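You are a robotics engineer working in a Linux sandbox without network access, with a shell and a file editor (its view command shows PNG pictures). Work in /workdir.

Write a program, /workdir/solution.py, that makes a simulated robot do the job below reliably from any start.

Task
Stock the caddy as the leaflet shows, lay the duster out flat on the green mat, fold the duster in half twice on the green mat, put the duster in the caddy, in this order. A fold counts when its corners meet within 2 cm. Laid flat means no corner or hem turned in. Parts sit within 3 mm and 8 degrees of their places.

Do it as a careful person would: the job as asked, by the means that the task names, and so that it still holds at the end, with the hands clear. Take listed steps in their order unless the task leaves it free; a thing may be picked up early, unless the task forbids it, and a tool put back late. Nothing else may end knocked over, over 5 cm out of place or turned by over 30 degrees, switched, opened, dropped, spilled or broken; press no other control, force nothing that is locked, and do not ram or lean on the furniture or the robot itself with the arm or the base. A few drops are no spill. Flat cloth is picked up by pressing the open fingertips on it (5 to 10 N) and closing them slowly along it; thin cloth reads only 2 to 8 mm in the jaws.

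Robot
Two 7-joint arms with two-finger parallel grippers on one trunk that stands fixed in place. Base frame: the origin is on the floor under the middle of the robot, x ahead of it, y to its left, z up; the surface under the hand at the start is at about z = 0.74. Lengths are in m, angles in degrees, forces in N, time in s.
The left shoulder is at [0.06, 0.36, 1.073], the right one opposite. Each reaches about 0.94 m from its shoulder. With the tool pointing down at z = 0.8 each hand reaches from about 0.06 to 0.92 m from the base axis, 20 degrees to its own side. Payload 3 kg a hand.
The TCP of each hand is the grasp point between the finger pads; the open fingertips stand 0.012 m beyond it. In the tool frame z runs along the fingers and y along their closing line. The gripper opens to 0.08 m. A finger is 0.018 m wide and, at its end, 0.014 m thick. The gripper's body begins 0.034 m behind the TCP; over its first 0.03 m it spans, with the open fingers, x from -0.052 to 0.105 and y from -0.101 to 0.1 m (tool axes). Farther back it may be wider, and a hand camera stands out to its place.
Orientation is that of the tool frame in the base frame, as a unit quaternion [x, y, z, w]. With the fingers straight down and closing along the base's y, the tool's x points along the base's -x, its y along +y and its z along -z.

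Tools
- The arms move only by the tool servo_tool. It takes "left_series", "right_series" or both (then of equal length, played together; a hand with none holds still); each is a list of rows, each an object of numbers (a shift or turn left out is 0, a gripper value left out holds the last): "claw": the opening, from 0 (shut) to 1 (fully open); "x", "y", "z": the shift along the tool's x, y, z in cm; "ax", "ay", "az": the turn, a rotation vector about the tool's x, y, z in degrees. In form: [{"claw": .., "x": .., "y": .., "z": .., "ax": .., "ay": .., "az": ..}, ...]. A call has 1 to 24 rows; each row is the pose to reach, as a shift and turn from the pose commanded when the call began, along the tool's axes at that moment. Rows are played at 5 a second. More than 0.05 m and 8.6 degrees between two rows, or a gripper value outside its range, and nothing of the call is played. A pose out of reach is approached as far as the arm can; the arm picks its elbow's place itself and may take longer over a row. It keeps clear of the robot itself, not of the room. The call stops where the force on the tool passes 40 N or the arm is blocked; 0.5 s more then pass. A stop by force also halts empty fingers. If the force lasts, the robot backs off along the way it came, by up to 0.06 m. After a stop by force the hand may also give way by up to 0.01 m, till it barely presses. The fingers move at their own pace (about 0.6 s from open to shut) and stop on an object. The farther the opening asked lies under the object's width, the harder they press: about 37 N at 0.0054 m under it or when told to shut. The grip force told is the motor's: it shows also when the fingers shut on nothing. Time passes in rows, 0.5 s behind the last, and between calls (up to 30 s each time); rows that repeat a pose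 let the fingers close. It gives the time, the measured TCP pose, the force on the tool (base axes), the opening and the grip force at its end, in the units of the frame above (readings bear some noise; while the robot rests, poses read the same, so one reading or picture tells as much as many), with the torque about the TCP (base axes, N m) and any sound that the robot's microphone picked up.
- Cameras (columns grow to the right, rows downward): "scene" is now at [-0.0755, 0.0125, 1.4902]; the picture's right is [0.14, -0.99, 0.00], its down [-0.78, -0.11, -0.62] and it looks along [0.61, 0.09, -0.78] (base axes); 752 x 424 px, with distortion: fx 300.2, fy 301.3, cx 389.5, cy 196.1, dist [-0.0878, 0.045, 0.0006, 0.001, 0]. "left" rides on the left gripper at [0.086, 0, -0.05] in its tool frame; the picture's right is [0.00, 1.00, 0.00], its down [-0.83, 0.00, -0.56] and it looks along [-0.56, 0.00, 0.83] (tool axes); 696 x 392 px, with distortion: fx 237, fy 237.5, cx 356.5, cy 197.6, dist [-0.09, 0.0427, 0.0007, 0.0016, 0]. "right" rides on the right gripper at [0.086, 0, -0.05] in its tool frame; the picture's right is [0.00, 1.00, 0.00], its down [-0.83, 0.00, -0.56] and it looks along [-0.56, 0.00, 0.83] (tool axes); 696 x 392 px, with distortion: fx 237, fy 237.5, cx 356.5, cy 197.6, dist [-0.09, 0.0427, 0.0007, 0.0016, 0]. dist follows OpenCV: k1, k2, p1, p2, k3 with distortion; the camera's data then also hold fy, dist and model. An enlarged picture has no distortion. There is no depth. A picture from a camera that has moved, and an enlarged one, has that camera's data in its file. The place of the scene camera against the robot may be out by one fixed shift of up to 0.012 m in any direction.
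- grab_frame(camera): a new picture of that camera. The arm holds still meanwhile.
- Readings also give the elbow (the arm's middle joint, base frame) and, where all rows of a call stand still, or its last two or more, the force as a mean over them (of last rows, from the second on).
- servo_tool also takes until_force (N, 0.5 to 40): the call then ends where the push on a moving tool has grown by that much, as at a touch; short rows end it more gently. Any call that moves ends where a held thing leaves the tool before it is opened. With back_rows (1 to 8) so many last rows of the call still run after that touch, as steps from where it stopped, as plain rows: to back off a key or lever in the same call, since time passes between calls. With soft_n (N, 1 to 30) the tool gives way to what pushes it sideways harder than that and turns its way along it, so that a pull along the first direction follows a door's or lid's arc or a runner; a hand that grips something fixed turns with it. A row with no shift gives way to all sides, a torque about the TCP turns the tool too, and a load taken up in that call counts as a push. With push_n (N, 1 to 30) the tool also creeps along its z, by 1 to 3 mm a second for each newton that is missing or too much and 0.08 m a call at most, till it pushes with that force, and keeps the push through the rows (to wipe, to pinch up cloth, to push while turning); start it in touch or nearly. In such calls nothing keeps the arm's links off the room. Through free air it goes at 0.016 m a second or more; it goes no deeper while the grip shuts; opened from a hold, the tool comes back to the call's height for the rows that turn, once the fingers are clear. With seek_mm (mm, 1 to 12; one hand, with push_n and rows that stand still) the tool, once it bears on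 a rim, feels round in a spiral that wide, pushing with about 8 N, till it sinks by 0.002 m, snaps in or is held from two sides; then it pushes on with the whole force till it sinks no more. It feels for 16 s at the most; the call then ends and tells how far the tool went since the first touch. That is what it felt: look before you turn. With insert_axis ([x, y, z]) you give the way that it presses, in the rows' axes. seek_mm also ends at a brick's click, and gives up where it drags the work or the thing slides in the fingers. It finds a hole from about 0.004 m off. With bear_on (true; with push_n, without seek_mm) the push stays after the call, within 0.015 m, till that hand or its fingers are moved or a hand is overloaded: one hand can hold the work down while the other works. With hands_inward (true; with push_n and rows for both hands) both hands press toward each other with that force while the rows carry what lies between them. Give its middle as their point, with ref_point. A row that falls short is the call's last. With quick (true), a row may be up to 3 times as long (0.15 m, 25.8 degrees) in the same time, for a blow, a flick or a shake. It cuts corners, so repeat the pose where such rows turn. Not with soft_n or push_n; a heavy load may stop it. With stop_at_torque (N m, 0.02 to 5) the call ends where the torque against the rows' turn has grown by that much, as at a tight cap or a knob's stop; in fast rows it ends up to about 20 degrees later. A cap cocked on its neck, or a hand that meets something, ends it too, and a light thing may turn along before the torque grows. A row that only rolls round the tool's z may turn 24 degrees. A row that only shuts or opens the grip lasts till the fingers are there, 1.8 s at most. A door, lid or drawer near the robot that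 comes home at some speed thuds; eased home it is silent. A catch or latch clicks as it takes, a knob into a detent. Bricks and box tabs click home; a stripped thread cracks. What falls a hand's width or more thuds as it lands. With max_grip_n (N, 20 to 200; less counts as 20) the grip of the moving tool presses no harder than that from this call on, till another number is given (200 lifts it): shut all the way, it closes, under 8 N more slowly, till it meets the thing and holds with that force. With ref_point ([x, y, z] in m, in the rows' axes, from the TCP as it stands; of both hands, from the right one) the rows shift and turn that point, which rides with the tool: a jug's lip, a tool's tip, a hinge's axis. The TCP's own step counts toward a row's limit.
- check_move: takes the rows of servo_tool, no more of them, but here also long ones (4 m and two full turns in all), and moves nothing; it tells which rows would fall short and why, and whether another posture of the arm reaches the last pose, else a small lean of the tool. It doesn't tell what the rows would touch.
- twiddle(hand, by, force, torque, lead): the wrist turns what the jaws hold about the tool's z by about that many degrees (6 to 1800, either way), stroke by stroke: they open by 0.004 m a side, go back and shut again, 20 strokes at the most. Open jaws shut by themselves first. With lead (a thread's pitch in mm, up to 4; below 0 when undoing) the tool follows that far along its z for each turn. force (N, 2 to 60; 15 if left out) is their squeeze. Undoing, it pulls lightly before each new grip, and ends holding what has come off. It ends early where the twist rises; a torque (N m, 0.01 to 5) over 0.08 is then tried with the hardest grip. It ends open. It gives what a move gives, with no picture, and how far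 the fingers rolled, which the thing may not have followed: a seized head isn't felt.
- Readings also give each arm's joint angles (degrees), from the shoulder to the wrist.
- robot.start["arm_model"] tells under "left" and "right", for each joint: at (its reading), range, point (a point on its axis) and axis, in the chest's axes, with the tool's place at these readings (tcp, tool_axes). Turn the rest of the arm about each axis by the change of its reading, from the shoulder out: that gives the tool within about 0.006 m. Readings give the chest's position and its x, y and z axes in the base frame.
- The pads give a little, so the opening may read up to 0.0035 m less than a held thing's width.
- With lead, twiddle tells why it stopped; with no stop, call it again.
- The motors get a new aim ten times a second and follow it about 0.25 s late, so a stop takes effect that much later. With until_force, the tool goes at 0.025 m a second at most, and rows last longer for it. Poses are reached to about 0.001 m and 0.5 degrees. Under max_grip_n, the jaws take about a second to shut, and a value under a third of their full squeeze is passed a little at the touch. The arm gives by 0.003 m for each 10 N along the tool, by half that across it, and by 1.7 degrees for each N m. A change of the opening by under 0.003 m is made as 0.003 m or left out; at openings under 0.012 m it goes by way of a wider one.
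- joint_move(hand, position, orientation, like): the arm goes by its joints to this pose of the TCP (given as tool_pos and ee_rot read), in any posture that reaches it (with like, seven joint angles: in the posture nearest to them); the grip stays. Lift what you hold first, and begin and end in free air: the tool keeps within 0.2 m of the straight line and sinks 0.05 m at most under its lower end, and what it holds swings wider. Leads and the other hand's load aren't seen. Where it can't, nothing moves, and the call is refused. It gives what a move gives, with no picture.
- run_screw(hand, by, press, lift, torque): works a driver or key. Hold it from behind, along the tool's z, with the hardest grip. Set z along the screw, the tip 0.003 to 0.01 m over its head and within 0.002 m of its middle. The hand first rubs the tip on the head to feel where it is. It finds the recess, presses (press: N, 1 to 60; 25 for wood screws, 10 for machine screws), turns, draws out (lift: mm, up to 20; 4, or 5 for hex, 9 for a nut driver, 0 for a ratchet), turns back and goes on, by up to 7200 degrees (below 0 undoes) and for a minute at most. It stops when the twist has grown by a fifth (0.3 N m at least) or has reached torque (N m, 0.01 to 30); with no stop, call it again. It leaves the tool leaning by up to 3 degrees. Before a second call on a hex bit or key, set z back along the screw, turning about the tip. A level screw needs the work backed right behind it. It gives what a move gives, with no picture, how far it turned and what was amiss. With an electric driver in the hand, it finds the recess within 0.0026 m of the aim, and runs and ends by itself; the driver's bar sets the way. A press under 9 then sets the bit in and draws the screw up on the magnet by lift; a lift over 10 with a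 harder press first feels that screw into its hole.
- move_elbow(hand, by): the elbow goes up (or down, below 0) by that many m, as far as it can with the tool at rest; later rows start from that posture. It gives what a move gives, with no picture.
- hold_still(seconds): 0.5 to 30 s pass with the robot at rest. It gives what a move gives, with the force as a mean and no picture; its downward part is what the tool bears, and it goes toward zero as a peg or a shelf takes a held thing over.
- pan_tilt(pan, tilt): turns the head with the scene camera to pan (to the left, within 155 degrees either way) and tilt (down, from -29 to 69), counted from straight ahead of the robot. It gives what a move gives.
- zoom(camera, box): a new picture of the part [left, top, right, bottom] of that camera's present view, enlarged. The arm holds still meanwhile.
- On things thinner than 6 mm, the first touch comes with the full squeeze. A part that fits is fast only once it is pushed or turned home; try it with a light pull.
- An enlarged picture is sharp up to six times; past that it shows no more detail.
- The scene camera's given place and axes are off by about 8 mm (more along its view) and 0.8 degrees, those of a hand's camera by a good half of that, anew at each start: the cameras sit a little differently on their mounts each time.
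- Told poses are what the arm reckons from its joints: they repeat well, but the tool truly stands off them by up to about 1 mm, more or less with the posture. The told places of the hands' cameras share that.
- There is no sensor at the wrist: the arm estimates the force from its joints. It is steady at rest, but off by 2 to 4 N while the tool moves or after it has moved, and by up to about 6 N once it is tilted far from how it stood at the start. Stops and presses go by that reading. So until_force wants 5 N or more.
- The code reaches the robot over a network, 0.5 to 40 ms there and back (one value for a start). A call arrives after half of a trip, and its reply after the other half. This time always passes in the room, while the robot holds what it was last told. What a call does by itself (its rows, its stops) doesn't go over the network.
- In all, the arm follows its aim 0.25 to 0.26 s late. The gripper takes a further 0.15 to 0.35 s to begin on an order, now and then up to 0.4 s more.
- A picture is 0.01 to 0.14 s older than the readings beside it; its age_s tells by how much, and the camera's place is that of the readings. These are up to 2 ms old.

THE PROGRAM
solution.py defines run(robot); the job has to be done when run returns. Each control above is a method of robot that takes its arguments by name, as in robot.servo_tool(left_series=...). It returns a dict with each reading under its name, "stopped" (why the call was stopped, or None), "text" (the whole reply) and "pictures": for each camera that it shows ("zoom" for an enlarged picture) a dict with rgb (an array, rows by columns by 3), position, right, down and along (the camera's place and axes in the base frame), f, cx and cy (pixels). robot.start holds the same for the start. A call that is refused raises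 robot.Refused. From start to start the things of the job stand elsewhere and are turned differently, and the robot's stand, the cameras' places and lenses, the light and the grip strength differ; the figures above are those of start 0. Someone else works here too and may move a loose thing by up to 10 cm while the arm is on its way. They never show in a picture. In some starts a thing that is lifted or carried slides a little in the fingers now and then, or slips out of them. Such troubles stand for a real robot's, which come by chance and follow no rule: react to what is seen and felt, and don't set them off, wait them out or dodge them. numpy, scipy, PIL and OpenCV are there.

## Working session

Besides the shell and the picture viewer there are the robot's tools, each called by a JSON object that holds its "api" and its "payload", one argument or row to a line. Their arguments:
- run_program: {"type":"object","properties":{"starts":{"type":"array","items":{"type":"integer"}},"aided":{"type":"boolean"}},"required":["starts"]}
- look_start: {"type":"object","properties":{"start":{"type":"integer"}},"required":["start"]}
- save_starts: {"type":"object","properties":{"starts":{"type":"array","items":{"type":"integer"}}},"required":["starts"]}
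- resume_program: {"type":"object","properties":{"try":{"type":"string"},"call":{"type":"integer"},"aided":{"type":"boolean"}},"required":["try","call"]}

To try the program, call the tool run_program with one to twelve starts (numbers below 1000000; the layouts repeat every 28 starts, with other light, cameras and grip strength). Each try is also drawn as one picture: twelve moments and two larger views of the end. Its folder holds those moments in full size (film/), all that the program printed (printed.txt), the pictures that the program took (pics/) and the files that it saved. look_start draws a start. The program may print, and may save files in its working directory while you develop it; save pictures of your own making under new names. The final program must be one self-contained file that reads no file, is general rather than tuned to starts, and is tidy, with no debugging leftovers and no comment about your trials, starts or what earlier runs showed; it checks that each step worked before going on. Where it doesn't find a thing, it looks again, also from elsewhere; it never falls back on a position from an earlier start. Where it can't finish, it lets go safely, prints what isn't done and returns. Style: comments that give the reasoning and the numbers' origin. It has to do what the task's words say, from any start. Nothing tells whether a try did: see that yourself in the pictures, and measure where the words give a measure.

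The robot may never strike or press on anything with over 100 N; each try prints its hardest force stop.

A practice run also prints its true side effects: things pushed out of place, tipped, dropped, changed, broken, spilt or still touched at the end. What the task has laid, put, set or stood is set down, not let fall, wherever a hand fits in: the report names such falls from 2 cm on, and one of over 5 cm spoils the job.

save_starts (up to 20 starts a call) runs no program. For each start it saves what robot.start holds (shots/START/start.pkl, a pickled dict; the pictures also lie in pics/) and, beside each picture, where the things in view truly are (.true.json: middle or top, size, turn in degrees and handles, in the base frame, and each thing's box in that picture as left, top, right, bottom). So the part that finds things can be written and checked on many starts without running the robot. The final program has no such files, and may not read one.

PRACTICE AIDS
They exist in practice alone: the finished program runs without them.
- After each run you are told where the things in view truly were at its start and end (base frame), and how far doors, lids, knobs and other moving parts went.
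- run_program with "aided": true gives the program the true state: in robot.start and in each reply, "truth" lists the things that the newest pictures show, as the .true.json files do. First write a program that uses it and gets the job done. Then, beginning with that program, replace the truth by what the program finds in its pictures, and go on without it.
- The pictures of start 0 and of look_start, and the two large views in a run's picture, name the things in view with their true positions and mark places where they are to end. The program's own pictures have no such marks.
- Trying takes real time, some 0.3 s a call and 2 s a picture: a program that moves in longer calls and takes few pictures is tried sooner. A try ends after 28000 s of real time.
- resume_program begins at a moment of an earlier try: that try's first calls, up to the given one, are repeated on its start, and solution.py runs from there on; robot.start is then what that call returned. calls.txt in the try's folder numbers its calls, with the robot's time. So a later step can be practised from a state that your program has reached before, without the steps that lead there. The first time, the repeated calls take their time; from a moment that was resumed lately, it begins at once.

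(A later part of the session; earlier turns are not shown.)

```bash
cd /workdir && cat src/40_table.py src/45_caddy.py src/50_parts.py
```

```text
# --------------------------------------------------------------------------------- the table

def mat_in(view):
    """Middle and heading of the mat in a picture of the room, or None."""
    step = 0.004
    grid = level_grid([0.5, 0], [0.55, 0.9], MAT_TOP, step)
    rgb, seen = view.colours(grid)
    green = ndimage.binary_opening(seen & (greenness(rgb) > 0.1 * rgb.sum(-1)), iterations=2)
    for blob in itertools.islice(blobs(green), 3):
        corners = cv2.boxPoints(cv2.minAreaRect(grid[blob][:, :2].astype(np.float32))).astype(float)
        sides = corners[1] - corners[0], corners[2] - corners[1]
        if all(0.28 < length(side) < 0.38 for side in sides) and blob.sum() * step ** 2 > 0.06:
            # Of the mat's four headings, the table's x is the one that points away from the robot.
            middle = corners.mean(0)
            return middle, heading(middle) + wrap(heading(sides[0]) - heading(middle), 90)
    return None


def find_table(rig):
    """Set the table's frame roughly, from the head's camera."""
    found = mat_in(rig.view("scene", rig.robot.start["pictures"]["scene"]))
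    for pan in (0, 30, -30, 60, -60):
        if found:
            break
        for hand in HANDS:
            rig.park(hand)
        rig.call("pan_tilt", pan=pan, tilt=52)
        found = mat_in(rig.look("scene"))
    if not found:
        raise Unfinished("the green mat is nowhere to be seen")
    rig.shift_frame(at(found[0], 0), found[1])
    keep_out(rig)


def keep_out(rig):
    """Behind the table stands the wall, and the benches to either side carry other people's work
    and leaflets; on the right it is an amplifier, low at its near corner. Until the caddy's half of
    the table has been looked at, it counts as full up to the height of the tallest part."""
    rig.solids.update({"wall": block([0.47, 0.6], [-1.5, 1.5], 1.5),
                       "chassis": block([0.106, 0.47], [-1.5, -0.225], 0.05),
                       "valves": block([0.09, 0.47], [-1.5, -0.29], 0.16),
                       "transformer": block([0.18, 0.47], [-1.5, -0.23], 0.13),
                       "right leaflet": block([0.29, 0.47], [-1.5, -0.2], 0.275),
                       "left bench": block([-0.2, 0.47], [0.56, 1.5], 0.05),
                       "left leaflet": block([0.25, 0.47], [0.56, 1.5], 0.275),
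                       "leaflet": block([0.185, 0.47], [0.05, 0.53], 0.275),
                       "unseen": block([-0.2, 0.47], [0.18, 0.56], 0.1)})


def mat_edges(view, reach):
    """Points of the mat's outline that show in the view, each with its side's outward normal."""
    normals = np.repeat([[1.0, 0, 0], [0, 1, 0], [-1, 0, 0], [0, -1, 0]], 20, 0)
    along = np.cross(UP, normals) * np.tile(np.linspace(-0.92, 0.92, 20), 4)[:, None]
    points = (normals + along) * at(MAT_HALF, 0) + MAT_TOP * UP
    offsets = edge_offsets(view, points, normals, reach, greenness, 20)
    found = np.isfinite(offsets)
    return (points + normals * offsets[:, None])[found], normals[found]


def fit_mount(views, mount, reach, move_mat):
    """The camera's shift and turn, and the mat's, that best line up the mat's edges in all views."""
    sights = []
    for view in views:
        points, normals = mat_edges(view, reach)
        sights.append((view, (points - view.position) @ view.axes, normals))
    # Expected errors: the camera's as told; the mat's as left by the head's camera.
    spread = np.r_[[0.005] * 3, [0.01] * 3, [0.02, 0.02, 2.0] if move_mat else [3e-4, 3e-4, 0.05]]

    def misses(x):
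        out = []
        for view, rays, normals in sights:
            origin = view.position + view.axes @ x[:3] - at(x[6:8], 0)
            rays = rays @ (view.axes @ Rotation.from_rotvec(x[3:6]).as_matrix()).T
            points = (origin + rays * ((MAT_TOP - origin[2]) / rays[:, 2:])) @ spin(x[8])
            out.append((points * normals).sum(1) - np.abs(normals[:, :2]) @ MAT_HALF)
        return np.concatenate(out)

    x = least_squares(lambda x: np.r_[soften(misses(x) / (reach / 6)), (x + np.r_[mount, 0, 0, 0]) / spread],
                      np.zeros(9), x_scale=spread).x
    return x, np.abs(misses(x))


def calibrate(rig, hand, move_mat):
    """Find how a hand's camera really sits, from views of the mat with the wrist rolled widely.

    The told place is out by some 5 mm, which is more than the play of the parts in their holes."""
    for far in (0.36, 0.32, 0.40):
        # Far views tell the camera's turn; near ones, of one corner from both sides, tell its shift.
        tours = [[vantage([0, -0.06, 0], far, side - roll, 0), vantage(corner, 0.18, side - roll, 0), vantage([0, 0, 0], far, side, 15),
                  vantage(corner, 0.18, side + roll, 0), vantage([0, 0.12, 0], far, side + roll, 0)]
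                 for side in range(0, 360, 20) for roll in (-75, 75) for corner in ([-0.13, -0.14, 0], [0.13, 0.14, 0], [-0.13, 0.14, 0])]
        cost, q = rig.weigh(hand, tours)
        best = np.argmin(cost + rig.effort(hand, q[:, 0]))
        views = []
        for pose, posture in zip(tours[best], q[best]):
            rig.travel(hand, pose, posture, opening=FULL_OPENING)
            views.append(rig.look(hand))
        for reach in (0.04, 0.015, 0.006, 0.005):
            x, misses = fit_mount(views, rig.mounts[hand], reach, move_mat)
            rig.mounts[hand] = rig.mounts[hand] + x[:6]
            if move_mat:
                rig.shift_frame(at(x[6:8], 0), x[8])
            views = [rig.view(hand, view.picture) for view in views]
        if len(misses) > 110 and np.median(misses) < 0.001:
            # The table is lighter than the mat by these factors, whatever the camera's colour cast.
            rgb, seen = views[2].colours(level_grid([0, 0], MAT_HALF, MAT_TOP, 0.01))
            rig.greys[hand] = np.median(rgb[seen & (greenness(rgb) > 20)], 0) * [1.75, 1.27, 1.56]
            return [rig.view(hand, view.picture) for view in views]
    raise Unfinished("the %s camera can't be lined up with the mat" % hand)


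# ------------------------------------------------------------------------ caddy and leaflet

class Caddy:
    """Where the caddy stands. Its own x runs from the tray to the row of holes."""

    TRAY_MIDDLE, TRAY_HALF = np.array([-0.025, 0.0]), np.array([0.097, 0.099])

    def __init__(self, middle, turn):
        self.middle, self.turn = np.array(middle, float), turn

    def place(self, local, z):
        local = np.asarray(local)
        xy = self.middle + local @ spin(self.turn)[:2, :2].T
        return np.concatenate([xy, np.full(local.shape[:-1] + (1,), z)], -1)

    def hole(self, part):
        return self.place([HOLE_ROW, part.hole], RIM)

    def solids(self):
        """The rack with the holes, and the tray's three other walls."""
        pieces = {"rack": ([HOLE_ROW, 0], [0.028, CADDY_HALF[1]]), "near wall": ([0.003 - CADDY_HALF[0], 0], [0.003, CADDY_HALF[1]]),
                  "left wall": ([0, CADDY_HALF[1] - 0.003], [CADDY_HALF[0], 0.003]),
                  "right wall": ([0, 0.003 - CADDY_HALF[1]], [CADDY_HALF[0], 0.003])}
        return {name: Solid(self.place(middle, RIM / 2), at(half, RIM / 2), spin(self.turn)) for name, (middle, half) in pieces.items()}

    def local(self, points):
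        return (np.asarray(points)[..., :2] - self.middle) @ spin(self.turn)[:2, :2]

    def in_tray(self, points, margin=0.0):
        return (np.abs(self.local(points) - self.TRAY_MIDDLE) < self.TRAY_HALF - margin).all(-1)

    def walls(self, points, margin=0.0):
        """Which of the places are on the wood round the tray."""
        return (np.abs(self.local(points)) < CADDY_HALF + margin).all(-1) & ~self.in_tray(points, margin)

    def floor(self, points):
        """The height at which a thing would rest at each of these places."""
        on_mat = (np.abs(np.asarray(points)[..., :2]) < MAT_HALF).all(-1)
        return np.select([self.in_tray(points), self.walls(points), on_mat], [FELT, RIM, MAT_TOP], 0.0)

    @classmethod
    def pattern(cls, local):
        """1 where the top of the caddy is wood, 0 in the tray, in the holes and around it."""
        wood = (np.abs(local) < CADDY_HALF).all(-1) & ~(np.abs(local - cls.TRAY_MIDDLE) < cls.TRAY_HALF).all(-1)
        for part in PARTS:
            wood &= np.linalg.norm(local - [HOLE_ROW, part.hole], axis=-1) > girth(part) + PLAY
        return wood.astype(np.float32)


def woodness(rgb):
    """High on the caddy's lit top; low in its holes, on felt, table and mat."""
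    return np.clip(rgb[..., 0] - np.maximum(rgb[..., 2], 0.8 * rgb[..., 1]), 0, 45)


def caddy_in(views):
    """The caddy's rough place, by matching the pattern of its top; None if it isn't in view."""
    step = 0.003
    grid = level_grid([0.03, 0.25], [0.33, 0.42], RIM, step)
    total, count = np.zeros((2,) + grid.shape[:2], np.float32)
    for view in views:
        rgb, seen = view.colours(grid)
        total += np.minimum(woodness(rgb) / 20, 1) * seen
        count += seen
    image = total / np.maximum(count, 1)
    local = level_grid([0, 0], 0.15, 0, step)[..., :2]
    best = 0.45, None
    for turn in np.arange(-40, 41, 2.0):
        pattern = Caddy.pattern(local @ spin(turn)[:2, :2])
        match = cv2.matchTemplate(image, pattern, cv2.TM_CCOEFF) / (pattern.var() * pattern.size)
        i, j = np.unravel_index(np.argmax(match), match.shape)
        if match[i, j] > best[0]:
            best = match[i, j], Caddy(grid[i + len(local) // 2, j + len(local) // 2, :2], turn)
    return best[1]


def refine_caddy(caddy, view, empty, hidden=None):
    """The caddy's exact place from the rims of its empty holes and the edges of the rack round
    them; None if these aren't where `caddy` has them. `hidden` tells which points are covered."""
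    local, outward = [], []
    for part in empty:
        half = girth(part) + PLAY
        for angle in np.arange(0, 360, 15.0):
            out, edge = way(angle), way(angle) * half
            if part.square:
                out = way(90 * round(angle / 90))
                edge = out * half + leftward(out) * wrap(angle, 90) / 60 * half
            local.append([HOLE_ROW, part.hole] + edge)
            outward.append(-out)
    for s in np.linspace(-1, 1, 15):
        local += [[CADDY_HALF[0], 0.095 * s], [0.072, 0.085 * s], [0.1 + 0.02 * s, -CADDY_HALF[1]]]
        outward += [[1, 0], [-1, 0], [0, -1]]
    local, outward = np.array(local), np.array(outward, float)
    for reach in (0.005, 0.003, 0.002):
        points, normals = caddy.place(local, RIM), np.c_[outward, np.zeros(len(local))] @ spin(caddy.turn).T
        offsets = edge_offsets(view, points, normals, reach, woodness, 10, run=0.0008)
        free = view.pixels(points)[1] & (True if hidden is None else ~hidden(points))
        found = np.isfinite(offsets) & free
        if found.sum() < max(20, 0.3 * free.sum()):
            return None
        arms = points[found, :2] - caddy.middle
        slopes = np.c_[normals[found, :2], np.radians(arms[:, 0] * normals[found, 1] - arms[:, 1] * normals[found, 0])]
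        fit = least_squares(lambda x: np.r_[soften((slopes @ x - offsets[found]) / (reach / 6)), x / [0.005, 0.005, 1]],
                            np.zeros(3), x_scale=[0.001, 0.001, 0.3])
        caddy = Caddy(caddy.middle + fit.x[:2], caddy.turn + fit.x[2])
    return caddy if np.median(np.abs(slopes @ fit.x - offsets[found])) < 0.0005 else None


def locate_caddy(rig, hand, views, empty):
    """Find the caddy in these views (or new ones), and measure it from close above its holes."""
    for target, distance in (([0.02, 0.33, 0], 0.38), ([0.02, 0.2, 0], 0.42), ([0.05, 0.36, 0], 0.42)):
        caddy = caddy_in(views) if views else None
        if caddy:
            view = look_from(rig, [hand], caddy.place([HOLE_ROW, 0], RIM), 0.24)
            caddy = refine_caddy(caddy, view, empty)
        if caddy:
            return caddy
        views = [look_from(rig, [hand], target, distance)]
    raise Unfinished("the caddy can't be found")


def leaflet_in(views):
    """The leaflet's board as a solid, from the line where its white foot meets the table.

    The board is 0.42 wide and 0.265 high, and leans back by 20 degrees. None if no such line shows."""
    def whiteness(points):
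        total, count = np.zeros((2,) + points.shape[:-1])
        for view in views:
            rgb, seen = view.colours(points)
            total += np.clip(rgb.min(-1) / view.grey.min() - 1, 0, 0.25) * seen
            count += seen
        return total / np.maximum(count, 1)

    slope = np.array([math.tan(math.radians(20)), 0, 1])
    x, turn, y = np.meshgrid(np.arange(0.15, 0.38, 0.002), np.arange(-12, 13.0), np.linspace(-0.16, 0.16, 25), indexing="ij")
    foot = np.stack([x - y * np.tan(np.radians(turn)), 0.29 + y, 0 * x], -1)
    step = (whiteness(foot + 0.006 * slope + [0.001, 0, 0]) - whiteness(foot - [0.004, 0, 0])).mean(-1)
    i, j = np.unravel_index(np.argmax(step), step.shape)
    if step[i, j] < 0.06:
        return None
    axes = spin(turn[i, j, 0]) @ spin(20, [0, 1, 0])
    return Solid([x[i, j, 0], 0.29, 0] + axes @ [0.03, 0, 0.142], [0.03, 0.24, 0.145], axes)


# ------------------------------------------------------------------------- seeing the parts

class Placed:
    """A part somewhere: the middle of its foot, its axes (the third runs from foot to top), and
    how deep it stands in a hole."""

    def __init__(self, part, foot, axes=np.eye(3), sunk=0.0):
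        self.part, self.foot, self.axes, self.sunk = part, np.array(foot, float), axes, sunk
        self.score = 0.0

    def point(self, height):
        return self.foot + height * self.axes[:, 2]

    def moved(self, old, new):
        """The part once the tool that holds it has gone from the old pose to the new."""
        turn = new[1] @ old[1].T
        return Placed(self.part, new[0] + turn @ (self.foot - old[0]), turn @ self.axes)

    def upright(self):
        return self.axes[2, 2] > 0.9

    def solids(self):
        """Body and cap, each drawn out over the shoulder between them."""
        ends = [0] + [low for low, *_ in self.part.sections[1:]] + [stature(self.part)]
        return {(self.part.name, i): Solid(self.point((low + high) / 2), [half, half, (high - low) / 2], self.axes, not self.part.square)
                for i, (low, high, (_, _, half, _)) in enumerate(zip(ends, ends[1:], self.part.sections))}

    def hull(self, margin=0.0):
        """Rings of points round the part."""
        return self.foot + np.array([at(way(angle) * (girth(self.part) + margin), z) for angle in range(0, 360, 45)
                                     for z in np.linspace(-margin, stature(self.part) + margin, 5)]) @ self.axes.T

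    def covers(self, view, points, margin=0.003):
        """Which of the points show within the part's outline in this view."""
        outline = cv2.convexHull(view.pixels(self.hull(margin))[0].astype(np.float32))
        return np.array([cv2.pointPolygonTest(outline, tuple(uv), False) >= 0 for uv in view.pixels(points)[0]])


def outline(part, eye, square):
    """The part's outline from `eye`, in its own frame: points, the ways out, and the colours inside."""
    normals = np.array([at(way(angle), 0) for angle in range(0, 360, 3)])
    points, outward, colours = [], [], []
    for low, high, half, colour in part.sections:
        ring = normals * half
        if square:
            # A superellipse is close to this square with its rounded edges.
            ring = ring / (np.abs(normals) ** 9).sum(1, keepdims=True) ** (1 / 9)
        tangents = np.roll(ring, -1, 0) - np.roll(ring, 1, 0)
        facing = (np.cross(tangents, UP) * (eye - ring))[:, :2].sum(1) > 0
        edges = [(ring[i] + z * UP, UP, normals[i]) for i in np.flatnonzero(facing != np.roll(facing, 1))
                 for z in np.linspace(low + 0.003, high - 0.003, max(3, round((high - low) / 0.005)))]
        for z, end in [(low, -1)] + [(high, 1)] * (high == stature(part)):
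            # An end that faces the eye shows its far rim against the background, else its near rim.
            rim = np.flatnonzero(facing != ((eye[2] - z) * end > 0))
            bevel = (0.0008 if square else 0.0003) * (z == 0 or end > 0)
            edges += [(ring[i] + z * UP - bevel * (normals[i] + end * UP), tangents[i], normals[i] + end * UP)
                      for i in rim if i % 4 == 0]
        for point, tangent, out in edges:
            across = unit(np.cross(tangent, point - eye))
            points.append(point)
            outward.append(across * np.sign(across @ out))
            colours.append(colour)
    return np.array(points), np.array(outward), colours


def difference(a, b):
    """How much two sets of shades differ. A change of hue counts double."""
    light = (b - a).mean(-1)
    return np.hypot(light, 2 * np.linalg.norm(b - a - light[..., None], axis=-1))


def contrast(a, b):
    """From 0 to 1; a half for shades that differ by a quarter."""
    return 1 - 0.25 / (difference(a, b) + 0.25)


def part_scores(part, view, feet, axis):
    """How well the part would fit the view with its foot at each of these places; NaN if unseen.

    Its colours have to show on its front and on its upper end, and have to end at its outline."""
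    axis = np.broadcast_to(axis, feet.shape)
    toward = view.position - feet
    toward = toward - (toward * axis).sum(-1, keepdims=True) * axis
    toward /= np.linalg.norm(toward, axis=1, keepdims=True) + 1e-9
    axes = np.stack([toward, np.cross(axis, toward), axis], 1)
    upright = axis[0, 2] > 0.9
    points, outward, colours = outline(part, np.array([0.17, 0, 0.3] if upright else [0.3, 0, 0.03]), False)
    terms, seen = [], []

    def sample(local, image):
        values, shown = view.colours(feet[:, None] + np.asarray(local) @ axes, image)
        seen.append(shown.all(1))
        return values

    for low, high, half, colour in part.sections:
        # Near the foot and towards their sides, the glossy parts take on the grey of the table.
        front = [at(half * way(angle), z) for angle in (-35, 0, 35) for z in np.linspace(max(low, 0.015), high, 6)[1:-1]]
        mine = np.flatnonzero([c == colour for c in colours])[::2]
        inside, outside = (sample(points[mine] + step * outward[mine], view.shades) for step in (-0.0025, 0.003))
        terms += [sample(front, view.likeness(colour)).mean(1), contrast(inside, outside).mean(1) / 0.75,
                  1 - 0.8 * sample(points[mine] + 0.003 * outward[mine], view.likeness(colour)).mean(1) * (colour != WHITE)]
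    if upright:
        # The upper end may catch the light or lie in the hand's shadow.
        top = [at(0.6 * half * way(angle), high) for angle in range(0, 360, 60)]
        terms.append(0.1 + 0.9 * np.max([sample(top, view.likeness(shade)) for shade in part.top], 0).mean(1))
    return np.where(np.all(seen, 0), np.prod(terms, 0) ** (2 / len(terms)), np.nan)


def agreed(scores):
    """One score from those of several views. A part may be half hidden in one, so the best counts
    double; a place that only one view shows counts less, since a picture of the part may be there."""
    count = np.isfinite(scores).sum(0)
    scores = np.nan_to_num(scores)
    return (scores.sum(0) + 0.5 * scores.max(0)) / (np.maximum(count, min(1.5, len(scores))) + 0.5)


def edges_of(placed, view):
    """The part's outline in this view: points from its foot and the ways out, in the table's axes."""
    points, outward, _ = outline(placed.part, (view.position - placed.foot) @ placed.axes, placed.part.square)
    points, outward = points @ placed.axes.T, outward @ placed.axes.T
    shown = view.pixels(placed.foot + points)[1] & (points @ placed.axes[:, 2] >= placed.sunk - 0.001)
    return points[shown], outward[shown]


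def shifted(placed, move):
    """The part after a shift and a turn (a rotation vector) about its foot."""
    return Placed(placed.part, placed.foot + move[:3], Rotation.from_rotvec(move[3:]).as_matrix() @ placed.axes, placed.sunk)


def fit_part(placed, views, freedoms, reaches=(0.003, 0.002, 0.0015, 0.001, 0.001)):
    """Draw the part's outline onto the nearest edges in the views.

    Each freedom is a move of the size that is to be expected. The score tells the share of the
    outline that has found an edge."""
    freedoms, gone = np.array(freedoms, float), np.zeros(len(freedoms))
    for reach in reaches:
        slopes, offsets, weights = [], [], []
        for view in views:
            points, outward = edges_of(placed, view)
            steps = np.linspace(-reach, reach, 41)
            blur = max(reach / 5, 1.2 * length(placed.foot - view.position) / view.focal[0])
            inside, outside = (view.colours(placed.foot + points[:, None] + outward[:, None] * (steps + side)[:, None], view.shades)[0]
                               for side in (-blur, blur))
            strength = difference(inside, outside)
            best = np.argmax(strength * (1 - 0.5 * (steps / reach) ** 2), 1)
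            slopes.append(np.c_[outward, np.cross(points, outward)] @ freedoms.T)
            offsets.append(steps[best])
            weights.append(np.clip(strength[np.arange(len(best)), best] / 0.15 - 0.3, 0, 1))
        slopes, offsets, weights = map(np.concatenate, (slopes, offsets, weights))
        if len(offsets) < 20:
            return shifted(placed, np.zeros(6))
        x = least_squares(lambda x: np.r_[0.5 * weights * soften((slopes @ x - offsets) / (reach / 4)), gone + x], 0 * gone).x
        placed, gone = shifted(placed, x @ freedoms), gone + x
    placed.score = np.mean(weights * (np.abs(slopes @ x - offsets) < 0.0005))
    return placed


def settle(placed, views):
    """The exact place of a part at rest, and for the square one its turn."""
    if placed.upright():
        freedoms = np.diag([0.005, 0.005, 0.0005, 0, 0, 0.3])[[0, 1, 2, 5] if placed.part.square else [0, 1, 2]]
        starts = [Placed(placed.part, placed.foot, spin(turn), placed.sunk) for turn in range(0, 90, 18 if placed.part.square else 90)]
        return max((fit_part(start, views, freedoms) for start in starts), key=lambda fitted: fitted.score)
    # A fallen part may rest with one end on something.
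    across = np.cross(UP, placed.axes[:, 2])
    freedoms = np.r_[np.diag([0.005, 0.005, 0.002, 0, 0, 0.15])[[0, 1, 2, 5]], [np.r_[0, 0, 0, 0.06 * across]]]
    return fit_part(placed, views, freedoms, (0.005, 0.004, 0.003, 0.002, 0.0015, 0.001, 0.001))


def lying(direction):
    """The axes of a part that lies with its top towards this heading."""
    return spin(direction) @ spin(90, [0, 1, 0])


def find_part(part, views, caddy, centre, half, others, fallen=False):
    """The best place for the part, upright or fallen, within `half` of the centre and off the others.

    The likeliest places by colour are each fitted to the edges. The score is the product of both
    measures: over 0.35 for the part itself, and under 0.25 for other things."""
    spots = level_grid(centre, half, 0, 0.003).reshape(-1, 3)
    spots[:, 2] = caddy.floor(spots)

    def showing(points, colours):
        likely = np.max([np.prod(view.colours(points, view.likeness(colour)), 0) for view in views for colour in colours], 0)
        return likely >= min(0.3, likely.max())

    if fallen:
        # Look for the section that stands out more from the table.
        low, high, _, colour = max(part.sections, key=lambda section: difference(np.log(section[3]), 0))
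        spots = spots + girth(part) * UP
        spots = spots[showing(spots + girth(part) * 0.7 * UP, [colour])]
        spots = spots[::1 + len(spots) // 2500]
        turns = np.array([lying(direction) for direction in range(0, 360, 12)])
        feet = (spots[:, None] - turns[:, :, 2] * (low + high) / 2).reshape(-1, 3)
        axes = np.tile(turns, (len(spots), 1, 1))
    else:
        holes = np.array([at(caddy.hole(host), FELT) for host in PARTS if girth(host) >= girth(part)])
        feet = np.r_[spots, holes[(np.abs(holes[:, :2] - centre[:2]) <= half).all(1)]]
        feet = feet[showing(feet + stature(part) * UP, part.top)]
        axes = np.tile(np.eye(3), (len(feet), 1, 1))
    scores = agreed(np.array([part_scores(part, view, feet, axes[:, :, 2]) for view in views]))
    for solid in (solid for placed in others for solid in placed.solids().values()):
        scores *= solid.distance(feet + axes[:, :, 2] * stature(part) / 2) > girth(part) / 2
    found = []
    while len(found) < 4 and (not found or scores.max() > 0.2):
        i = np.argmax(scores)
        placed = settle(Placed(part, feet[i], axes[i], 0 if fallen else caddy.floor(feet[i]) - feet[i, 2]), views)
        placed.score *= scores[i]
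        found.append(placed)
        scores[np.linalg.norm(feet - feet[i], axis=1) < 0.015] = 0
    return max(found, key=lambda placed: placed.score)


def find_in_hand(expected, view, R, doubt):
    """Where the part is between the fingers, if known to about `doubt`. The pads keep it in their
    plane, but it may have slid along them or swung round the closing line, the tool's y."""
    pivot = expected.point(expected.part.grip)
    swing, rock = (np.r_[np.cross(axis, expected.foot - pivot), axis] for axis in (R[:, 1], R[:, 0]))
    down, forward = np.r_[-expected.axes[:, 2], 0, 0, 0], np.r_[np.cross(R[:, 1], expected.axes[:, 2]), 0, 0, 0]
    small = [np.r_[doubt * R[:, 1], 0, 0, 0], doubt * forward, 0.005 * rock]
    best = fit_part(expected, [view], small + [0.0003 * down, 0.006 * swing], np.array([3, 2, 1.5, 1, 1]) * min(doubt / 2, 0.001))
    to_beat = best.score + 0.1
    if to_beat < 0.92:
        for slide, angle in itertools.product((0, 0.004, 0.008, 0.013, -0.004), (0, -5, 5, -11, 11, -18, 18)):
            turn = spin(angle, R[:, 1])
            start = Placed(expected.part, pivot + turn @ (expected.foot + slide * down[:3] - pivot), turn @ expected.axes)
            fitted = fit_part(start, [view], small + [0.003 * down, 0.06 * swing])
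            if fitted.score > to_beat:
                best, to_beat = fitted, fitted.score
    return best
```

```bash
cd /workdir && cat src/55_stock.py; ls dev; nproc; cat dev/variants.txt
```

```text
# ------------------------------------------------------------------------ stocking the caddy

class Stocking:
    """Puts the parts in their holes one after the other, and keeps track of where they all are."""

    FIELD = np.array([0.04, 0.37]), np.array([0.24, 0.19])   # middle and half size of the caddy's part of the table
    SURE = 0.3                                               # the least score of find_part that is believed
    CARRY = 0.1                                              # m/s: slow enough for a part that slips to land on its foot

    def __init__(self, rig, hand):
        self.rig, self.hand = rig, hand
        self.caddy, self.places, self.seated, self.views = None, {}, [], []

    def run(self):
        self.survey()
        for _ in range(30):
            if not self.empty():
                return
            part = self.empty()[0]
            if part.name not in self.places:
                self.search(part)
            placed = self.approach(self.places[part.name])
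            if placed is None:
                done = False
            elif not placed.upright():
                done = self.stand_up(placed)
            elif placed.sunk > 0.01 and length(placed.foot[:2] - self.caddy.hole(part)[:2]) < 0.004:
                done = self.check_seat(part)
            else:
                done = self.take(placed) and self.insert(part) and self.check_seat(part)
            if not done:
                self.survey()
        raise Unfinished("the %s won't go into its hole" % self.empty()[0].name)

    # What is where.

    def empty(self):
        return [part for part in PARTS if part not in self.seated]

    def note(self, placed):
        self.places[placed.part.name] = placed
        self.rig.solids.update(placed.solids())

    def forget(self, part):
        self.places.pop(part.name, None)
        for i in range(len(part.sections)):
            self.rig.solids.pop((part.name, i), None)

    def others(self, part):
        return [placed for placed in self.places.values() if placed.part != part]

    def set_caddy(self, caddy):
        self.caddy = caddy
        self.rig.solids.update(caddy.solids())
        for part in self.seated:
            self.note(Placed(part, at(caddy.hole(part), FELT), spin(caddy.turn), RIM - FELT))

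    def look_over(self, middle, half):
        """Wide and enlarged views of a field from three sides, since parts hide each other."""
        wide, enlarged = [], []
        corners = [at(middle + half * [x, y], z) for x in (-1, 1) for y in (-1, 1) for z in (0, 0.09)]
        for side in (-90, 180, 90):
            wide.append(look_from(self.rig, [self.hand], at(middle, 0.02), 0.42, side + np.arange(-30, 31, 15), (0, 10), FULL_OPENING))
            enlarged.append(self.rig.zoom(wide[-1], corners))
        return wide, enlarged

    def best_place(self, part, views, middle, half):
        """Upright if it is plainly seen so; else upright or fallen, whichever fits better."""
        placed = find_part(part, views, self.caddy, middle, half, self.others(part))
        if placed.score < 0.6:
            fallen = find_part(part, views, self.caddy, middle, half, self.others(part), fallen=True)
            placed = fallen if fallen.score > 1.15 * placed.score else placed
        return placed if placed.score > self.SURE else None

    def survey(self):
        rig = self.rig
        wide, self.views = self.look_over(self.FIELD[0], self.FIELD[1] - 0.03)
        rig.solids["leaflet"] = leaflet_in(wide) or rig.solids["leaflet"]
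        self.set_caddy(locate_caddy(rig, self.hand, wide, self.empty()))
        for part in self.empty():
            self.forget(part)
        for part in self.empty():
            placed = self.best_place(part, self.views, *self.FIELD)
            if placed:
                self.note(placed)
        rig.solids.pop("unseen", None)

    def search(self, part):
        """Look for a part that the survey has missed: again, and then wherever it may have rolled."""
        for middle in ([-0.08, 0.4], [0.16, 0.38], [0, 0.02], [0, 0.62], [0.28, 0.05]):
            middle, half = np.array(middle), np.array([0.2, 0.18])
            self.views = self.look_over(middle, half - 0.03)[1]
            placed = self.best_place(part, self.views, middle, half)
            if placed:
                return self.note(placed)
        raise Unfinished("the %s can't be found" % part.name)

    # Taking a part.

    @staticmethod
    def gape(part, room=0.007):
        return 2 * (girth(part) + room)

    def plan(self, placed):
        """The tool's axes for taking an upright part and for putting it in, with a posture for each."""
        rig, part, best = self.rig, placed.part, None
        own = [(part.name, i) for i in range(len(part.sections))]
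        grip, seat = placed.point(part.grip), at(self.caddy.hole(part), FELT + part.grip)
        takes = heading(placed.axes[:, 0]) + np.arange(0, 360, 90 if part.square else 15)
        # The camera goes on the side of the empty holes, from where it sees into the hole.
        puts = self.caddy.turn + np.arange(-180, 1, 90 if part.square else 15)
        for lean in (0, -10, 10, -18, 18):
            take, q_take = rig.weigh(self.hand, [[(grip + rise * UP, downward(side, lean)) for rise in (0.07, 0.015, 0)] for side in takes],
                                     self.gape(part), own + list(self.caddy.solids()))
            put, q_put = rig.weigh(self.hand, [[(seat + rise * UP, downward(side, lean)) for rise in (0.05, 0.015, 0)] for side in puts],
                                   self.gape(part, 0.004), own + list(self.caddy.solids()))
            cost = take[:, None] + put + 0.2 * np.abs(q_take[:, None, 0, 6] - q_put[:, 0, 6]) + 0.04 * abs(lean)
            cost += 20 * ((take[:, None] > 10) + (put > 10))
            i, j = np.unravel_index(np.argmin(cost), cost.shape)
            if best is None or cost[i, j] < best[0]:
                best = cost[i, j], (downward(takes[i], lean), q_take[i, 0]), (downward(puts[j], lean), q_put[j, 0])
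        return best[1:]

    def approach(self, placed):
        """Measure the part from just above it. It may have been moved meanwhile, and so may its
        neighbours; then the hand goes on to where it is now. None if it isn't to be seen there."""
        rig, part = self.rig, placed.part
        for _ in range(4):
            if placed.upright():
                (R, posture), _ = self.grips = self.plan(placed)
                rig.travel(self.hand, (placed.point(stature(part)) - 0.05 * R[:, 2], R), posture, opening=self.gape(part))
                view = rig.look(self.hand)
            else:
                view = look_from(rig, [self.hand], placed.point(stature(part) / 2), 0.2, opening=FULL_OPENING)
            seen = self.best_place(part, [rig.zoom(view, placed.hull(0.02))], placed.point(stature(part) / 2)[:2], np.full(2, 0.03))
            if seen is None or seen.score < 0.45 or seen.upright() != placed.upright():
                seen = self.best_place(part, [view], placed.foot[:2], np.full(2, 0.12))
            if seen is None:
                return None
            self.note(seen)
            settled = length(seen.foot - placed.foot) < 0.008 and seen.upright() == placed.upright()
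            for neighbour in self.empty()[1:]:
                near = find_part(neighbour, [view], self.caddy, seen.foot[:2], np.full(2, 0.07), self.others(neighbour))
                known = self.places.get(neighbour.name)
                if near.score > 0.55 and (known is None or length(near.foot - known.foot) > 0.012):
                    self.note(near)
                    settled = False
            placed = seen
            if settled:
                return placed
        return None

    def holds(self, part):
        """The pads give by up to 3.5 mm, and the thinnest place that is gripped is a cap."""
        return 2 * part.sections[-1][2] - 0.0045 < self.rig.opening(self.hand) < 2 * girth(part) + 0.003

    def grasp(self, placed, pose):
        """Close the fingers on the part at this pose, lift it clear of the caddy and keep hold of it."""
        rig, hand, part = self.rig, self.hand, placed.part
        above = at(pose[0], max(pose[0][2] + 0.03, placed.hull()[:, 2].max() + TIP + 0.012))
        if rig.glide({hand: [(above, pose[1])]}, 0.15, self.gape(part)) or rig.glide({hand: [pose]}, 0.025, ease=1, until_force=12):
            return self.let_go(part)
        rig.set_opening([hand], 0, 6)
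        if not self.holds(part):
            return self.let_go(part)
        self.forget(part)
        p, R = rig.pose(hand)
        # The fingers centre the part between them.
        self.held = Placed(part, placed.foot + R[:, 1] * (R[:, 1] @ (p - placed.foot)), placed.axes).moved((p, R), (np.zeros(3), np.eye(3)))
        rig.loads[hand] = self.held.hull()
        rig.glide({hand: [(p + (max(placed.sunk, 0) + 0.03) * UP, R)]}, self.CARRY)
        return self.holds(part) or self.let_go(part)

    def take(self, placed):
        R = self.grips[0][0]
        if placed.part.square:
            R = spin(wrap(heading(placed.axes[:, 0]) - heading(R[:, 0]), 90)) @ R
        return self.grasp(placed, (placed.point(placed.part.grip), R))

    def let_go(self, part, room=0.004):
        """Open a little, so as not to touch the neighbours, and rise. Always False."""
        rig, hand = self.rig, self.hand
        rig.set_opening([hand], max(self.gape(part, room), rig.opening(hand)), 5)
        rig.loads[hand] = np.zeros((0, 3))
        p, R = rig.pose(hand)
        rig.glide({hand: [(at(p, max(p[2] + 0.02, 0.14)), R)]}, 0.15)
        return False

    # Putting it in.

    def in_hand(self):
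        return self.held.moved((np.zeros(3), np.eye(3)), self.rig.pose(self.hand))

    def tool_for(self, foot):
        """The tool's pose at which the held part stands upright with its foot there."""
        held, (p, R) = self.in_hand(), self.rig.pose(self.hand)
        turn = Rotation.align_vectors([UP], [held.axes[:, 2]])[0].as_matrix()
        if held.part.square:
            turn = spin(wrap(self.caddy.turn - heading(turn @ held.axes[:, 0]), 90)) @ turn
        return foot + turn @ (p - held.foot), turn @ R

    def measure(self, part, doubt):
        """Find the held part and its hole in one picture, so that the camera's errors cancel."""
        rig, hand = self.rig, self.hand
        expected, hole = self.in_hand(), self.caddy.hole(part)
        wide = rig.look(hand)
        view = rig.zoom(wide, np.r_[expected.hull(0.01), hole + 0.04 * level_grid([0, 0], 1, 0, 1).reshape(-1, 3)])
        opening, view.opening = view.opening, FULL_OPENING   # the part hides the fingers, not they the part
        held = find_in_hand(expected, view, rig.pose(hand)[1], doubt)
        self.held = held.moved(rig.pose(hand), (np.zeros(3), np.eye(3)))
        rig.loads[hand], view.opening = self.held.hull(), opening
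        caddy = refine_caddy(self.caddy, view, self.empty(), lambda points: held.covers(view, points))
        if caddy:
            self.set_caddy(caddy)
        return caddy is not None

    def insert(self, part):
        rig, hand = self.rig, self.hand
        for _ in range(3):
            R, posture = self.grips[1]
            rig.travel(hand, (self.caddy.hole(part) + 0.022 * UP - R @ self.held.foot, R), posture, speed=self.CARRY)
            if not self.holds(part):
                return self.let_go(part)
            if self.measure(part, 0.002):
                break
            # The caddy isn't where it stood: find it again, and plan anew for that place.
            self.set_caddy(locate_caddy(rig, hand, [], self.empty()))
            self.grips = self.grips[0], self.replan(part)
        # Errors lie mostly along the camera's line of sight, so later tries are staggered that way.
        for k, nudge in enumerate((0, 0, 0.0012, -0.0012, 0.0024, -0.0024)):
            rig.glide({hand: [self.tool_for(self.caddy.hole(part) + 0.007 * UP)]}, 0.05)
            if not self.holds(part):
                return self.let_go(part)
            self.measure(part, 0.001)
            foot = self.caddy.hole(part) + nudge * at(unit(rig.pose(hand)[1][:2, 0]), 0)
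            rig.glide({hand: [self.tool_for(foot + 0.003 * UP)]}, 0.05, ease=1, rest=1)
            rig.glide({hand: [self.tool_for(at(foot, FELT - 0.003))]}, 0.012, ease=1, until_force=6)
            if not self.holds(part):
                return self.let_go(part)
            depth = RIM - self.in_hand().foot[2]
            if depth > 0.019:
                self.let_go(part)
                return True
            if depth < 0.005:
                # It stands on the rim, which tells how high its foot is in the hand.
                self.held.foot += rig.pose(hand)[1].T @ (0.7 * depth * UP)
            p, R = rig.pose(hand)
            rig.glide({hand: [(p + (depth + 0.004) * UP, R)]}, 0.05)
        self.put_down(part)
        return False

    def replan(self, part):
        """The tool's axes and posture for putting the held part into its hole, at the lean it has."""
        lean = math.degrees(math.asin(self.held.axes[0, 2]))
        turns = [downward(side, lean) for side in self.caddy.turn + np.arange(-180, 1, 90 if part.square else 15)]
        seat = at(self.caddy.hole(part), FELT + part.grip)
        cost, q = self.rig.weigh(self.hand, [[(seat + rise * UP, R) for rise in (0.05, 0)] for R in turns], self.gape(part, 0.004),
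                                 list(self.caddy.solids()))
        return turns[np.argmin(cost)], q[np.argmin(cost), 0]

    def check_seat(self, part):
        """See that the part stands in its hole, all the way down."""
        rig = self.rig
        expected = Placed(part, at(self.caddy.hole(part), FELT), spin(self.caddy.turn), RIM - FELT)
        view = rig.zoom(rig.look(self.hand), expected.hull(0.01))
        fitted = fit_part(expected, [view], np.diag([0.002, 0.002, 0.002, 0, 0, 0])[:3])
        if fitted.score < 0.5 or length(fitted.foot - expected.foot) > 0.005:
            return False
        self.seated.append(part)
        self.set_caddy(self.caddy)
        return True

    # A part that has fallen over or is held badly is stood on the mat, and taken anew from there.

    def put_down(self, part):
        rig, hand = self.rig, self.hand
        foot = np.array([-0.05, 0.08, MAT_TOP])
        p, R = self.tool_for(foot)
        rig.travel(hand, (p + 0.03 * UP, R), speed=self.CARRY)
        self.set_on_foot(part, foot)

    def set_on_foot(self, part, foot):
        """Lower the held part till it touches, open, and draw the fingers back along themselves."""
        rig, hand = self.rig, self.hand
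        if not self.holds(part):
            return self.let_go(part)
        rig.glide({hand: [self.tool_for(foot + 0.012 * UP)]}, 0.05)
        rig.glide({hand: [self.tool_for(foot - 0.008 * UP)]}, 0.012, ease=1, until_force=5)
        self.note(Placed(part, at(self.in_hand().foot, foot[2]), spin(heading(rig.pose(hand)[1][:, 1]))))
        rig.set_opening([hand], self.gape(part, 0.015), 5)
        rig.loads[hand] = np.zeros((0, 3))
        p, R = rig.pose(hand)
        back = p - 0.05 * R[:, 2]
        rig.glide({hand: [(back, R), (at(back, 0.18), R), (at(back, 0.2), downward(heading(R[:, 1]) + 90))]}, 0.15)
        return True

    def stand_up(self, placed):
        """Take a fallen part from above with the camera at its top end, and tip the hand up by a
        quarter turn, till it points nearly level and the part is upright."""
        rig, hand, part = self.rig, self.hand, placed.part
        own = [(part.name, i) for i in range(len(part.sections))]
        side, floor = heading(placed.axes[:, 2]), placed.foot[2] - girth(part)
        options = [(height, lean) for height in (0.8, 0.65, 0.95) for lean in (-15, -22, -8)]
        poses = []
        for height, lean in options:
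            p, R = placed.point(height * part.sections[0][1]), downward(side, lean)
            poses.append((at(p, max(p[2], floor + 0.0165)), R))
        cost, q = rig.weigh(hand, [[(p + 0.06 * UP, R), (p, R)] for p, R in poses], self.gape(part, 0.005), own)
        best = np.argmin(cost + 0.2 * np.arange(len(cost)))
        (height, lean), pose = options[best], poses[best]
        rig.travel(hand, (pose[0] + 0.06 * UP, pose[1]), q[best, 0], opening=self.gape(part))
        if not self.grasp(placed, pose):
            return False
        spots = list(itertools.product((-0.09, 0, 0.09), (0.08, -0.02), range(0, 360, 20)))
        paths = [[(np.array([x, y, 0.13]), downward(side, lean + turn)) for turn in (0, 30, 60, 90)]
                 + [(np.array([x, y, MAT_TOP + height * part.sections[0][1]]), downward(side, lean + 90))] for x, y, side in spots]
        cost, q = rig.weigh(hand, paths, self.gape(part, 0.015))
        arm = rig.arms[hand]
        cost += 300 * np.maximum(0, 0.015 - (arm.balls(q[:, -1])[:, 8:, 2] - arm.RADII[8:]).min(1))
        best = np.argmin(cost + rig.effort(hand, q[:, 0]))
        rig.travel(hand, paths[best][0], q[best, 0], speed=self.CARRY)
        if self.holds(part):
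            rig.glide({hand: paths[best][1:-1]}, self.CARRY)
        return self.set_on_foot(part, at(spots[best], MAT_TOP))
both.sh
c0.py
c1.py
c2.py
cal021.pkl
cl.py
cm.py
cs.py
dbg.py
e1.py
e2.py
e3.py
e4.py
e5.py
e6.py
e7.py
e8.py
e9.py
fake.py
fg.py
fo.py
fv.py
fz.py
heaps.py
k0.py
k1.py
k10.py
k11.py
k12.py
k2.py
k3.py
k4.py
k5.py
k6.py
k7.py
k8.py
k9.py
kc.py
nv.py
offline.py
r1.py
rows.py
s1.py
s2.py
s3.py
s4.py
sq.py
sum.py
t1.py
t10.py
t11.py
t12.py
t13.py
t2.py
t20.py
t21.py
t22.py
t23.py
t24.py
t25.py
t26.py
t27.py
t28.py
t29.py
t3.py
t30.py
t4.py
t40.py
t41.py
t42.py
t43.py
t44.py
t45.py
t5.py
t6.py
t7.py
t8.py
t9.py
tiles.py
variants.txt
who.py
xlib.py
zv.py
2
075_start14|two(d, CR, tilt2=35, arch=HIGH)
075_start14|two(d, CR, tilt2=35, arch=HIGH, bias2=-0.035)
075_start14|two(d, CR, tilt2=20, bias2=-0.035)
```

```bash
cd /workdir && for r in runs/075_start* runs/07[0-4]_start*; do [ -f $r/log.txt ] && grep -B2 "^FOLD1" $r/log.txt | tr '\n' ' ' | sed -E 's/.*LOOK area ([0-9.]+).*sides (\[[^]]*\]) short (\[[^]]*\]).*gaps (\[[^]]*\]).*/\1 \2 \3 \4/' | awk -v r=$(basename $r) 'NF{print r, $0}'; done; echo; grep -h "RESULT" runs/075_start*/log.txt | cut -c1-110; grep -h "^ *[0-9.]* .*t [0-9]" runs/024_start19/log.txt | tail -2; tail -3 runs/024_start19/calls.txt | cut -c1-100
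```

```text
075_start0 0.517 [126. 256. 127. 257.] [0. 3. 5. 1.] [237, 247, 22, 12, 235, 244]
075_start1 0.542 [127. 257. 137. 262.] [7. 1. 5. 5.] [20, 238, 244, 242, 249, 39]
075_start11 0.524 [129. 255. 127. 258.] [4. 1. 1. 4.] [247, 254, 12, 20, 240, 246]
075_start14 0.526 [129. 258. 126. 257.] [0. 6. 4. 1.] [6, 249, 246, 252, 249, 8]
075_start15 0.522 [124. 255. 132. 258.] [5. 2. 3. 6.] [3, 249, 250, 205, 206, 76]
075_start2 0.524 [129. 258. 127. 254.] [5. 1. 1. 3.] [9, 256, 247, 238, 229, 29]
075_start20 0.525 [128. 261. 126. 256.] [0. 5. 2. 2.] [12, 256, 243, 251, 238, 7]
075_start23 0.523 [127. 256. 129. 256.] [1. 8. 4. 1.] [242, 243, 1, 6, 248, 249]
075_start7 0.521 [128. 253. 125. 261.] [1. 4. 4. 0.] [8, 249, 244, 247, 242, 18]
075_start9 0.516 [126. 258. 127. 260.] [ 2.  5. 13.  6.] [226, 251, 27, 12, 222, 247]
071_start0 0.528 [129. 255. 130. 257.] [4. 1. 0. 6.] [249, 252, 3, 6, 249, 252]
071_start1 0.516 [129. 252. 123. 259.] [1. 3. 1. 1.] [249, 250, 20, 15, 238, 238]
071_start14 0.522 [127. 254. 129. 259.] [0. 1. 4. 2.] [247, 252, 5, 20, 235, 240]
071_start15 0.520 [128. 256. 126. 256.] [1. 5. 2. 1.] [240, 250, 11, 14, 242, 252]
071_start2 0.530 [128. 259. 129. 257.] [3. 0. 0. 5.] [6, 250, 250, 245, 245, 7]
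071_start20 0.525 [130. 257. 126. 256.] [1. 6. 3. 0.] [246, 250, 6, 4, 250, 254]
071_start4 0.533 [259. 129. 273. 125.] [ 3.  1. 20.  6.] [251, 267, 27, 16, 236, 253]
071_start5 0.522 [129. 260. 125. 254.] [7. 1. 0. 0.] [246, 250, 7, 11, 246, 249]
071_start7 0.516 [124. 258. 128. 255.] [1. 1. 0. 5.] [250, 249, 3, 10, 250, 249]
071_start9 0.516 [130. 263. 120. 255.] [ 0. 11. 11.  0.] [19, 258, 244, 249, 235, 9]

RESULT fold2 gap 23 (17) (0,0,z11) (-9,-3,z15) (0,5,z12) (5,4,z31) mid [35. 67.]
RESULT fold2+drag gap 18 (15) (0,0,z10) (-9,-4,z12) (-9,4,z14) (4,-1,z23) mid [34. 67.]
RESULT fold2+skim gap 17 (13) (0,0,z6) (-11,-6,z7) (-11,0,z10) (1,-4,z18) mid [34. 67.]
RESULT stow gap 17 (12) (0,0,z12) (-1,-11,z10) (-6,0,z16) (1,0,z24) mid [-31. 308.]
RESULT stow+drag gap 15 (14) (0,0,z13) (-1,-12,z10) (-8,-8,z11) (0,-14,z20) mid [-28. 310.]
RESULT stow+skim gap 15 (14) (0,0,z12) (-1,-12,z9) (-8,-8,z10) (0,-14,z18) mid [-29. 310.]
RESULT fold2 gap 53 (53) (0,0,z3) (-12,0,z16) (-24,-1,z21) (26,13,z15) mid [-29. -61.]
RESULT fold2+drag gap 51 (51) (0,0,z3) (-11,-3,z13) (-23,-4,z19) (25,8,z13) mid [-32. -65.]
RESULT fold2+skim gap 50 (50) (0,0,z2) (-11,-4,z13) (-25,-7,z14) (23,6,z9) mid [-30. -68.]
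RESULT stow gap 51 (50) (0,0,z7) (-12,4,z19) (-23,2,z21) (24,18,z11) mid [-33. 298.]
RESULT stow+drag gap 51 (51) (0,0,z7) (-11,2,z19) (-23,0,z21) (26,12,z12) mid [-33. 297.]
RESULT stow+skim gap 52 (51) (0,0,z7) (-12,1,z18) (-24,0,z19) (25,13,z12) mid [-33. 297.]
RESULT fold2 gap 28 (21) (0,0,z3) (0,6,z14) (3,2,z14) (10,18,z22) mid [-11. -64.]
RESULT fold2+drag gap 22 (14) (0,0,z3) (0,3,z11) (1,0,z13) (9,10,z21) mid [-13. -64.]
RESULT fold2+skim gap 16 (8) (0,0,z3) (-1,2,z9) (0,-1,z11) (5,4,z18) mid [-12. -64.]
RESULT stow gap 19 (11) (0,0,z7) (0,1,z14) (0,-3,z16) (9,1,z24) mid [-29. 308.]
RESULT stow+drag gap 21 (14) (0,0,z7) (0,0,z12) (0,-4,z14) (13,-4,z23) mid [-30. 308.]
RESULT stow+skim gap 19 (14) (0,0,z7) (0,0,z11) (-1,-4,z13) (12,-4,z22) mid [-29. 308.]
RESULT fold2 gap 29 (6) (0,0,z3) (-1,2,z10) (1,0,z16) (4,4,z32) mid [ 38. -61.]
RESULT fold2+drag gap 29 (7) (0,0,z3) (-1,2,z10) (2,0,z16) (5,2,z32) mid [ 37. -63.]
RESULT fold2+skim gap 18 (8) (0,0,z3) (-1,3,z7) (1,0,z15) (3,-2,z21) mid [ 37. -62.]
RESULT stow gap 20 (2) (0,0,z7) (-1,1,z10) (0,1,z17) (0,0,z27) mid [-31. 312.]
RESULT stow+drag gap 23 (12) (0,0,z7) (-2,1,z9) (0,-6,z16) (1,-9,z28) mid [-30. 307.]
RESULT stow+skim gap 22 (13) (0,0,z7) (-2,1,z9) (0,-5,z16) (0,-10,z27) mid [-30. 307.]
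RESULT fold2 gap 75 (75) (0,0,z3) (-52,-50,z5) (-49,-50,z6) (-54,-36,z10) mid [  1. -57.]
RESULT fold2+skim gap 75 (75) (0,0,z2) (-52,-50,z4) (-50,-50,z5) (-53,-41,z6) mid [  2. -59.]
RESULT fold2+drag gap 76 (76) (0,0,z3) (-52,-50,z3) (-49,-54,z3) (-51,-52,z5) mid [  1. -60.]
RESULT stow gap 10 (10) (0,0,z9) (-8,1,z7) (-8,0,z8) (-10,3,z11) mid [-28. 311.]
RESULT stow+skim gap 11 (11) (0,0,z9) (-8,1,z7) (-8,0,z8) (-11,3,z10) mid [-30. 312.]
RESULT stow+drag gap 10 (10) (0,0,z7) (-8,0,z7) (-7,-4,z7) (-8,-6,z9) mid [-30. 306.]
RESULT fold2 gap 31 (18) (0,0,z3) (-11,-14,z21) (-11,3,z12) (-11,-2,z32) mid [-24. -67.]
RESULT fold2+skim gap 28 (24) (0,0,z2) (-15,-18,z13) (-11,-1,z8) (-12,-17,z20) mid [-25. -70.]
RESULT fold2+drag gap 29 (24) (0,0,z2) (-15,-18,z12) (-11,-2,z8) (-12,-20,z19) mid [-26. -71.]
RESULT stow gap 22 (11) (0,0,z7) (0,0,z17) (0,11,z16) (0,0,z29) mid [-28. 304.]
RESULT stow+skim gap 18 (12) (0,0,z7) (-1,-1,z15) (0,9,z12) (0,-2,z25) mid [-30. 304.]
RESULT stow+drag gap 21 (19) (0,0,z7) (-2,-2,z12) (0,6,z11) (1,-11,z22) mid [-31. 299.]
RESULT fold2 gap 64 (51) (0,0,z3) (-2,8,z3) (-1,9,z4) (28,43,z41) mid [  3. -60.]
RESULT fold2+skim gap 23 (22) (0,0,z3) (0,7,z4) (-3,-6,z3) (0,-15,z13) mid [  3. -73.]
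RESULT fold2+drag gap 33 (32) (0,0,z3) (-1,7,z3) (-1,-15,z3) (4,-24,z13) mid [  2. -78.]
RESULT stow gap 25 (25) (0,0,z7) (0,2,z8) (-7,0,z7) (10,-17,z12) mid [-30. 317.]
RESULT stow+skim gap 28 (28) (0,0,z7) (0,2,z8) (-8,-1,z7) (14,-18,z7) mid [-32. 315.]
RESULT stow+drag gap 36 (36) (0,0,z7) (0,2,z7) (-8,-2,z7) (14,-31,z7) mid [-29. 310.]
RESULT fold2 gap 41 (32) (0,0,z3) (1,2,z3) (2,0,z20) (8,31,z29) mid [ 24. -92.]
RESULT fold2+skim gap 21 (8) (0,0,z3) (0,-1,z3) (0,-4,z13) (3,-8,z22) mid [ 23. -94.]
RESULT fold2+drag gap 27 (19) (0,0,z3) (0,-2,z3) (0,-7,z11) (7,-17,z23) mid [ 23. -99.]
RESULT stow gap 29 (24) (0,0,z7) (-1,3,z7) (0,-8,z13) (8,-18,z24) mid [-30. 309.]
RESULT stow+skim gap 30 (25) (0,0,z7) (-1,3,z7) (0,-8,z13) (8,-19,z23) mid [-30. 311.]
RESULT stow+drag gap 32 (28) (0,0,z7) (-2,2,z7) (0,-9,z13) (8,-23,z21) mid [-29. 310.]
RESULT fold2 gap 47 (42) (0,0,z10) (0,-5,z18) (0,6,z13) (24,31,z38) mid [ -4. -49.]
RESULT fold2+drag gap 41 (34) (0,0,z10) (0,-6,z16) (0,4,z13) (21,23,z39) mid [ -4. -50.]
RESULT fold2+skim gap 22 (20) (0,0,z9) (-1,-8,z10) (-3,4,z8) (8,-10,z17) mid [ -4. -51.]
RESULT stow gap 17 (14) (0,0,z13) (-2,-6,z14) (-5,2,z11) (4,-5,z21) mid [-28. 310.]
RESULT stow+drag gap 20 (16) (0,0,z13) (-1,-6,z13) (-5,0,z10) (5,-11,z21) mid [-29. 309.]
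RESULT stow+skim gap 20 (17) (0,0,z12) (0,-4,z12) (-4,0,z9) (6,-11,z20) mid [-29. 309.]
 210.6 measure graphite tube -> True foot-hole [-0.3 -2.1 22.4] tilt 0.2 grip 0.5 err [-0.2  0.2  1.4] tilt 0
 212.1 measure graphite tube -> False foot-hole [-0.1  0.3  7.4] tilt 0.5 grip 0.4 err [-0.1  0.4  1.4] tilt 0
146 219.7 s servo_tool
147 219.7 s grab_frame
148 219.7 s zoom
```

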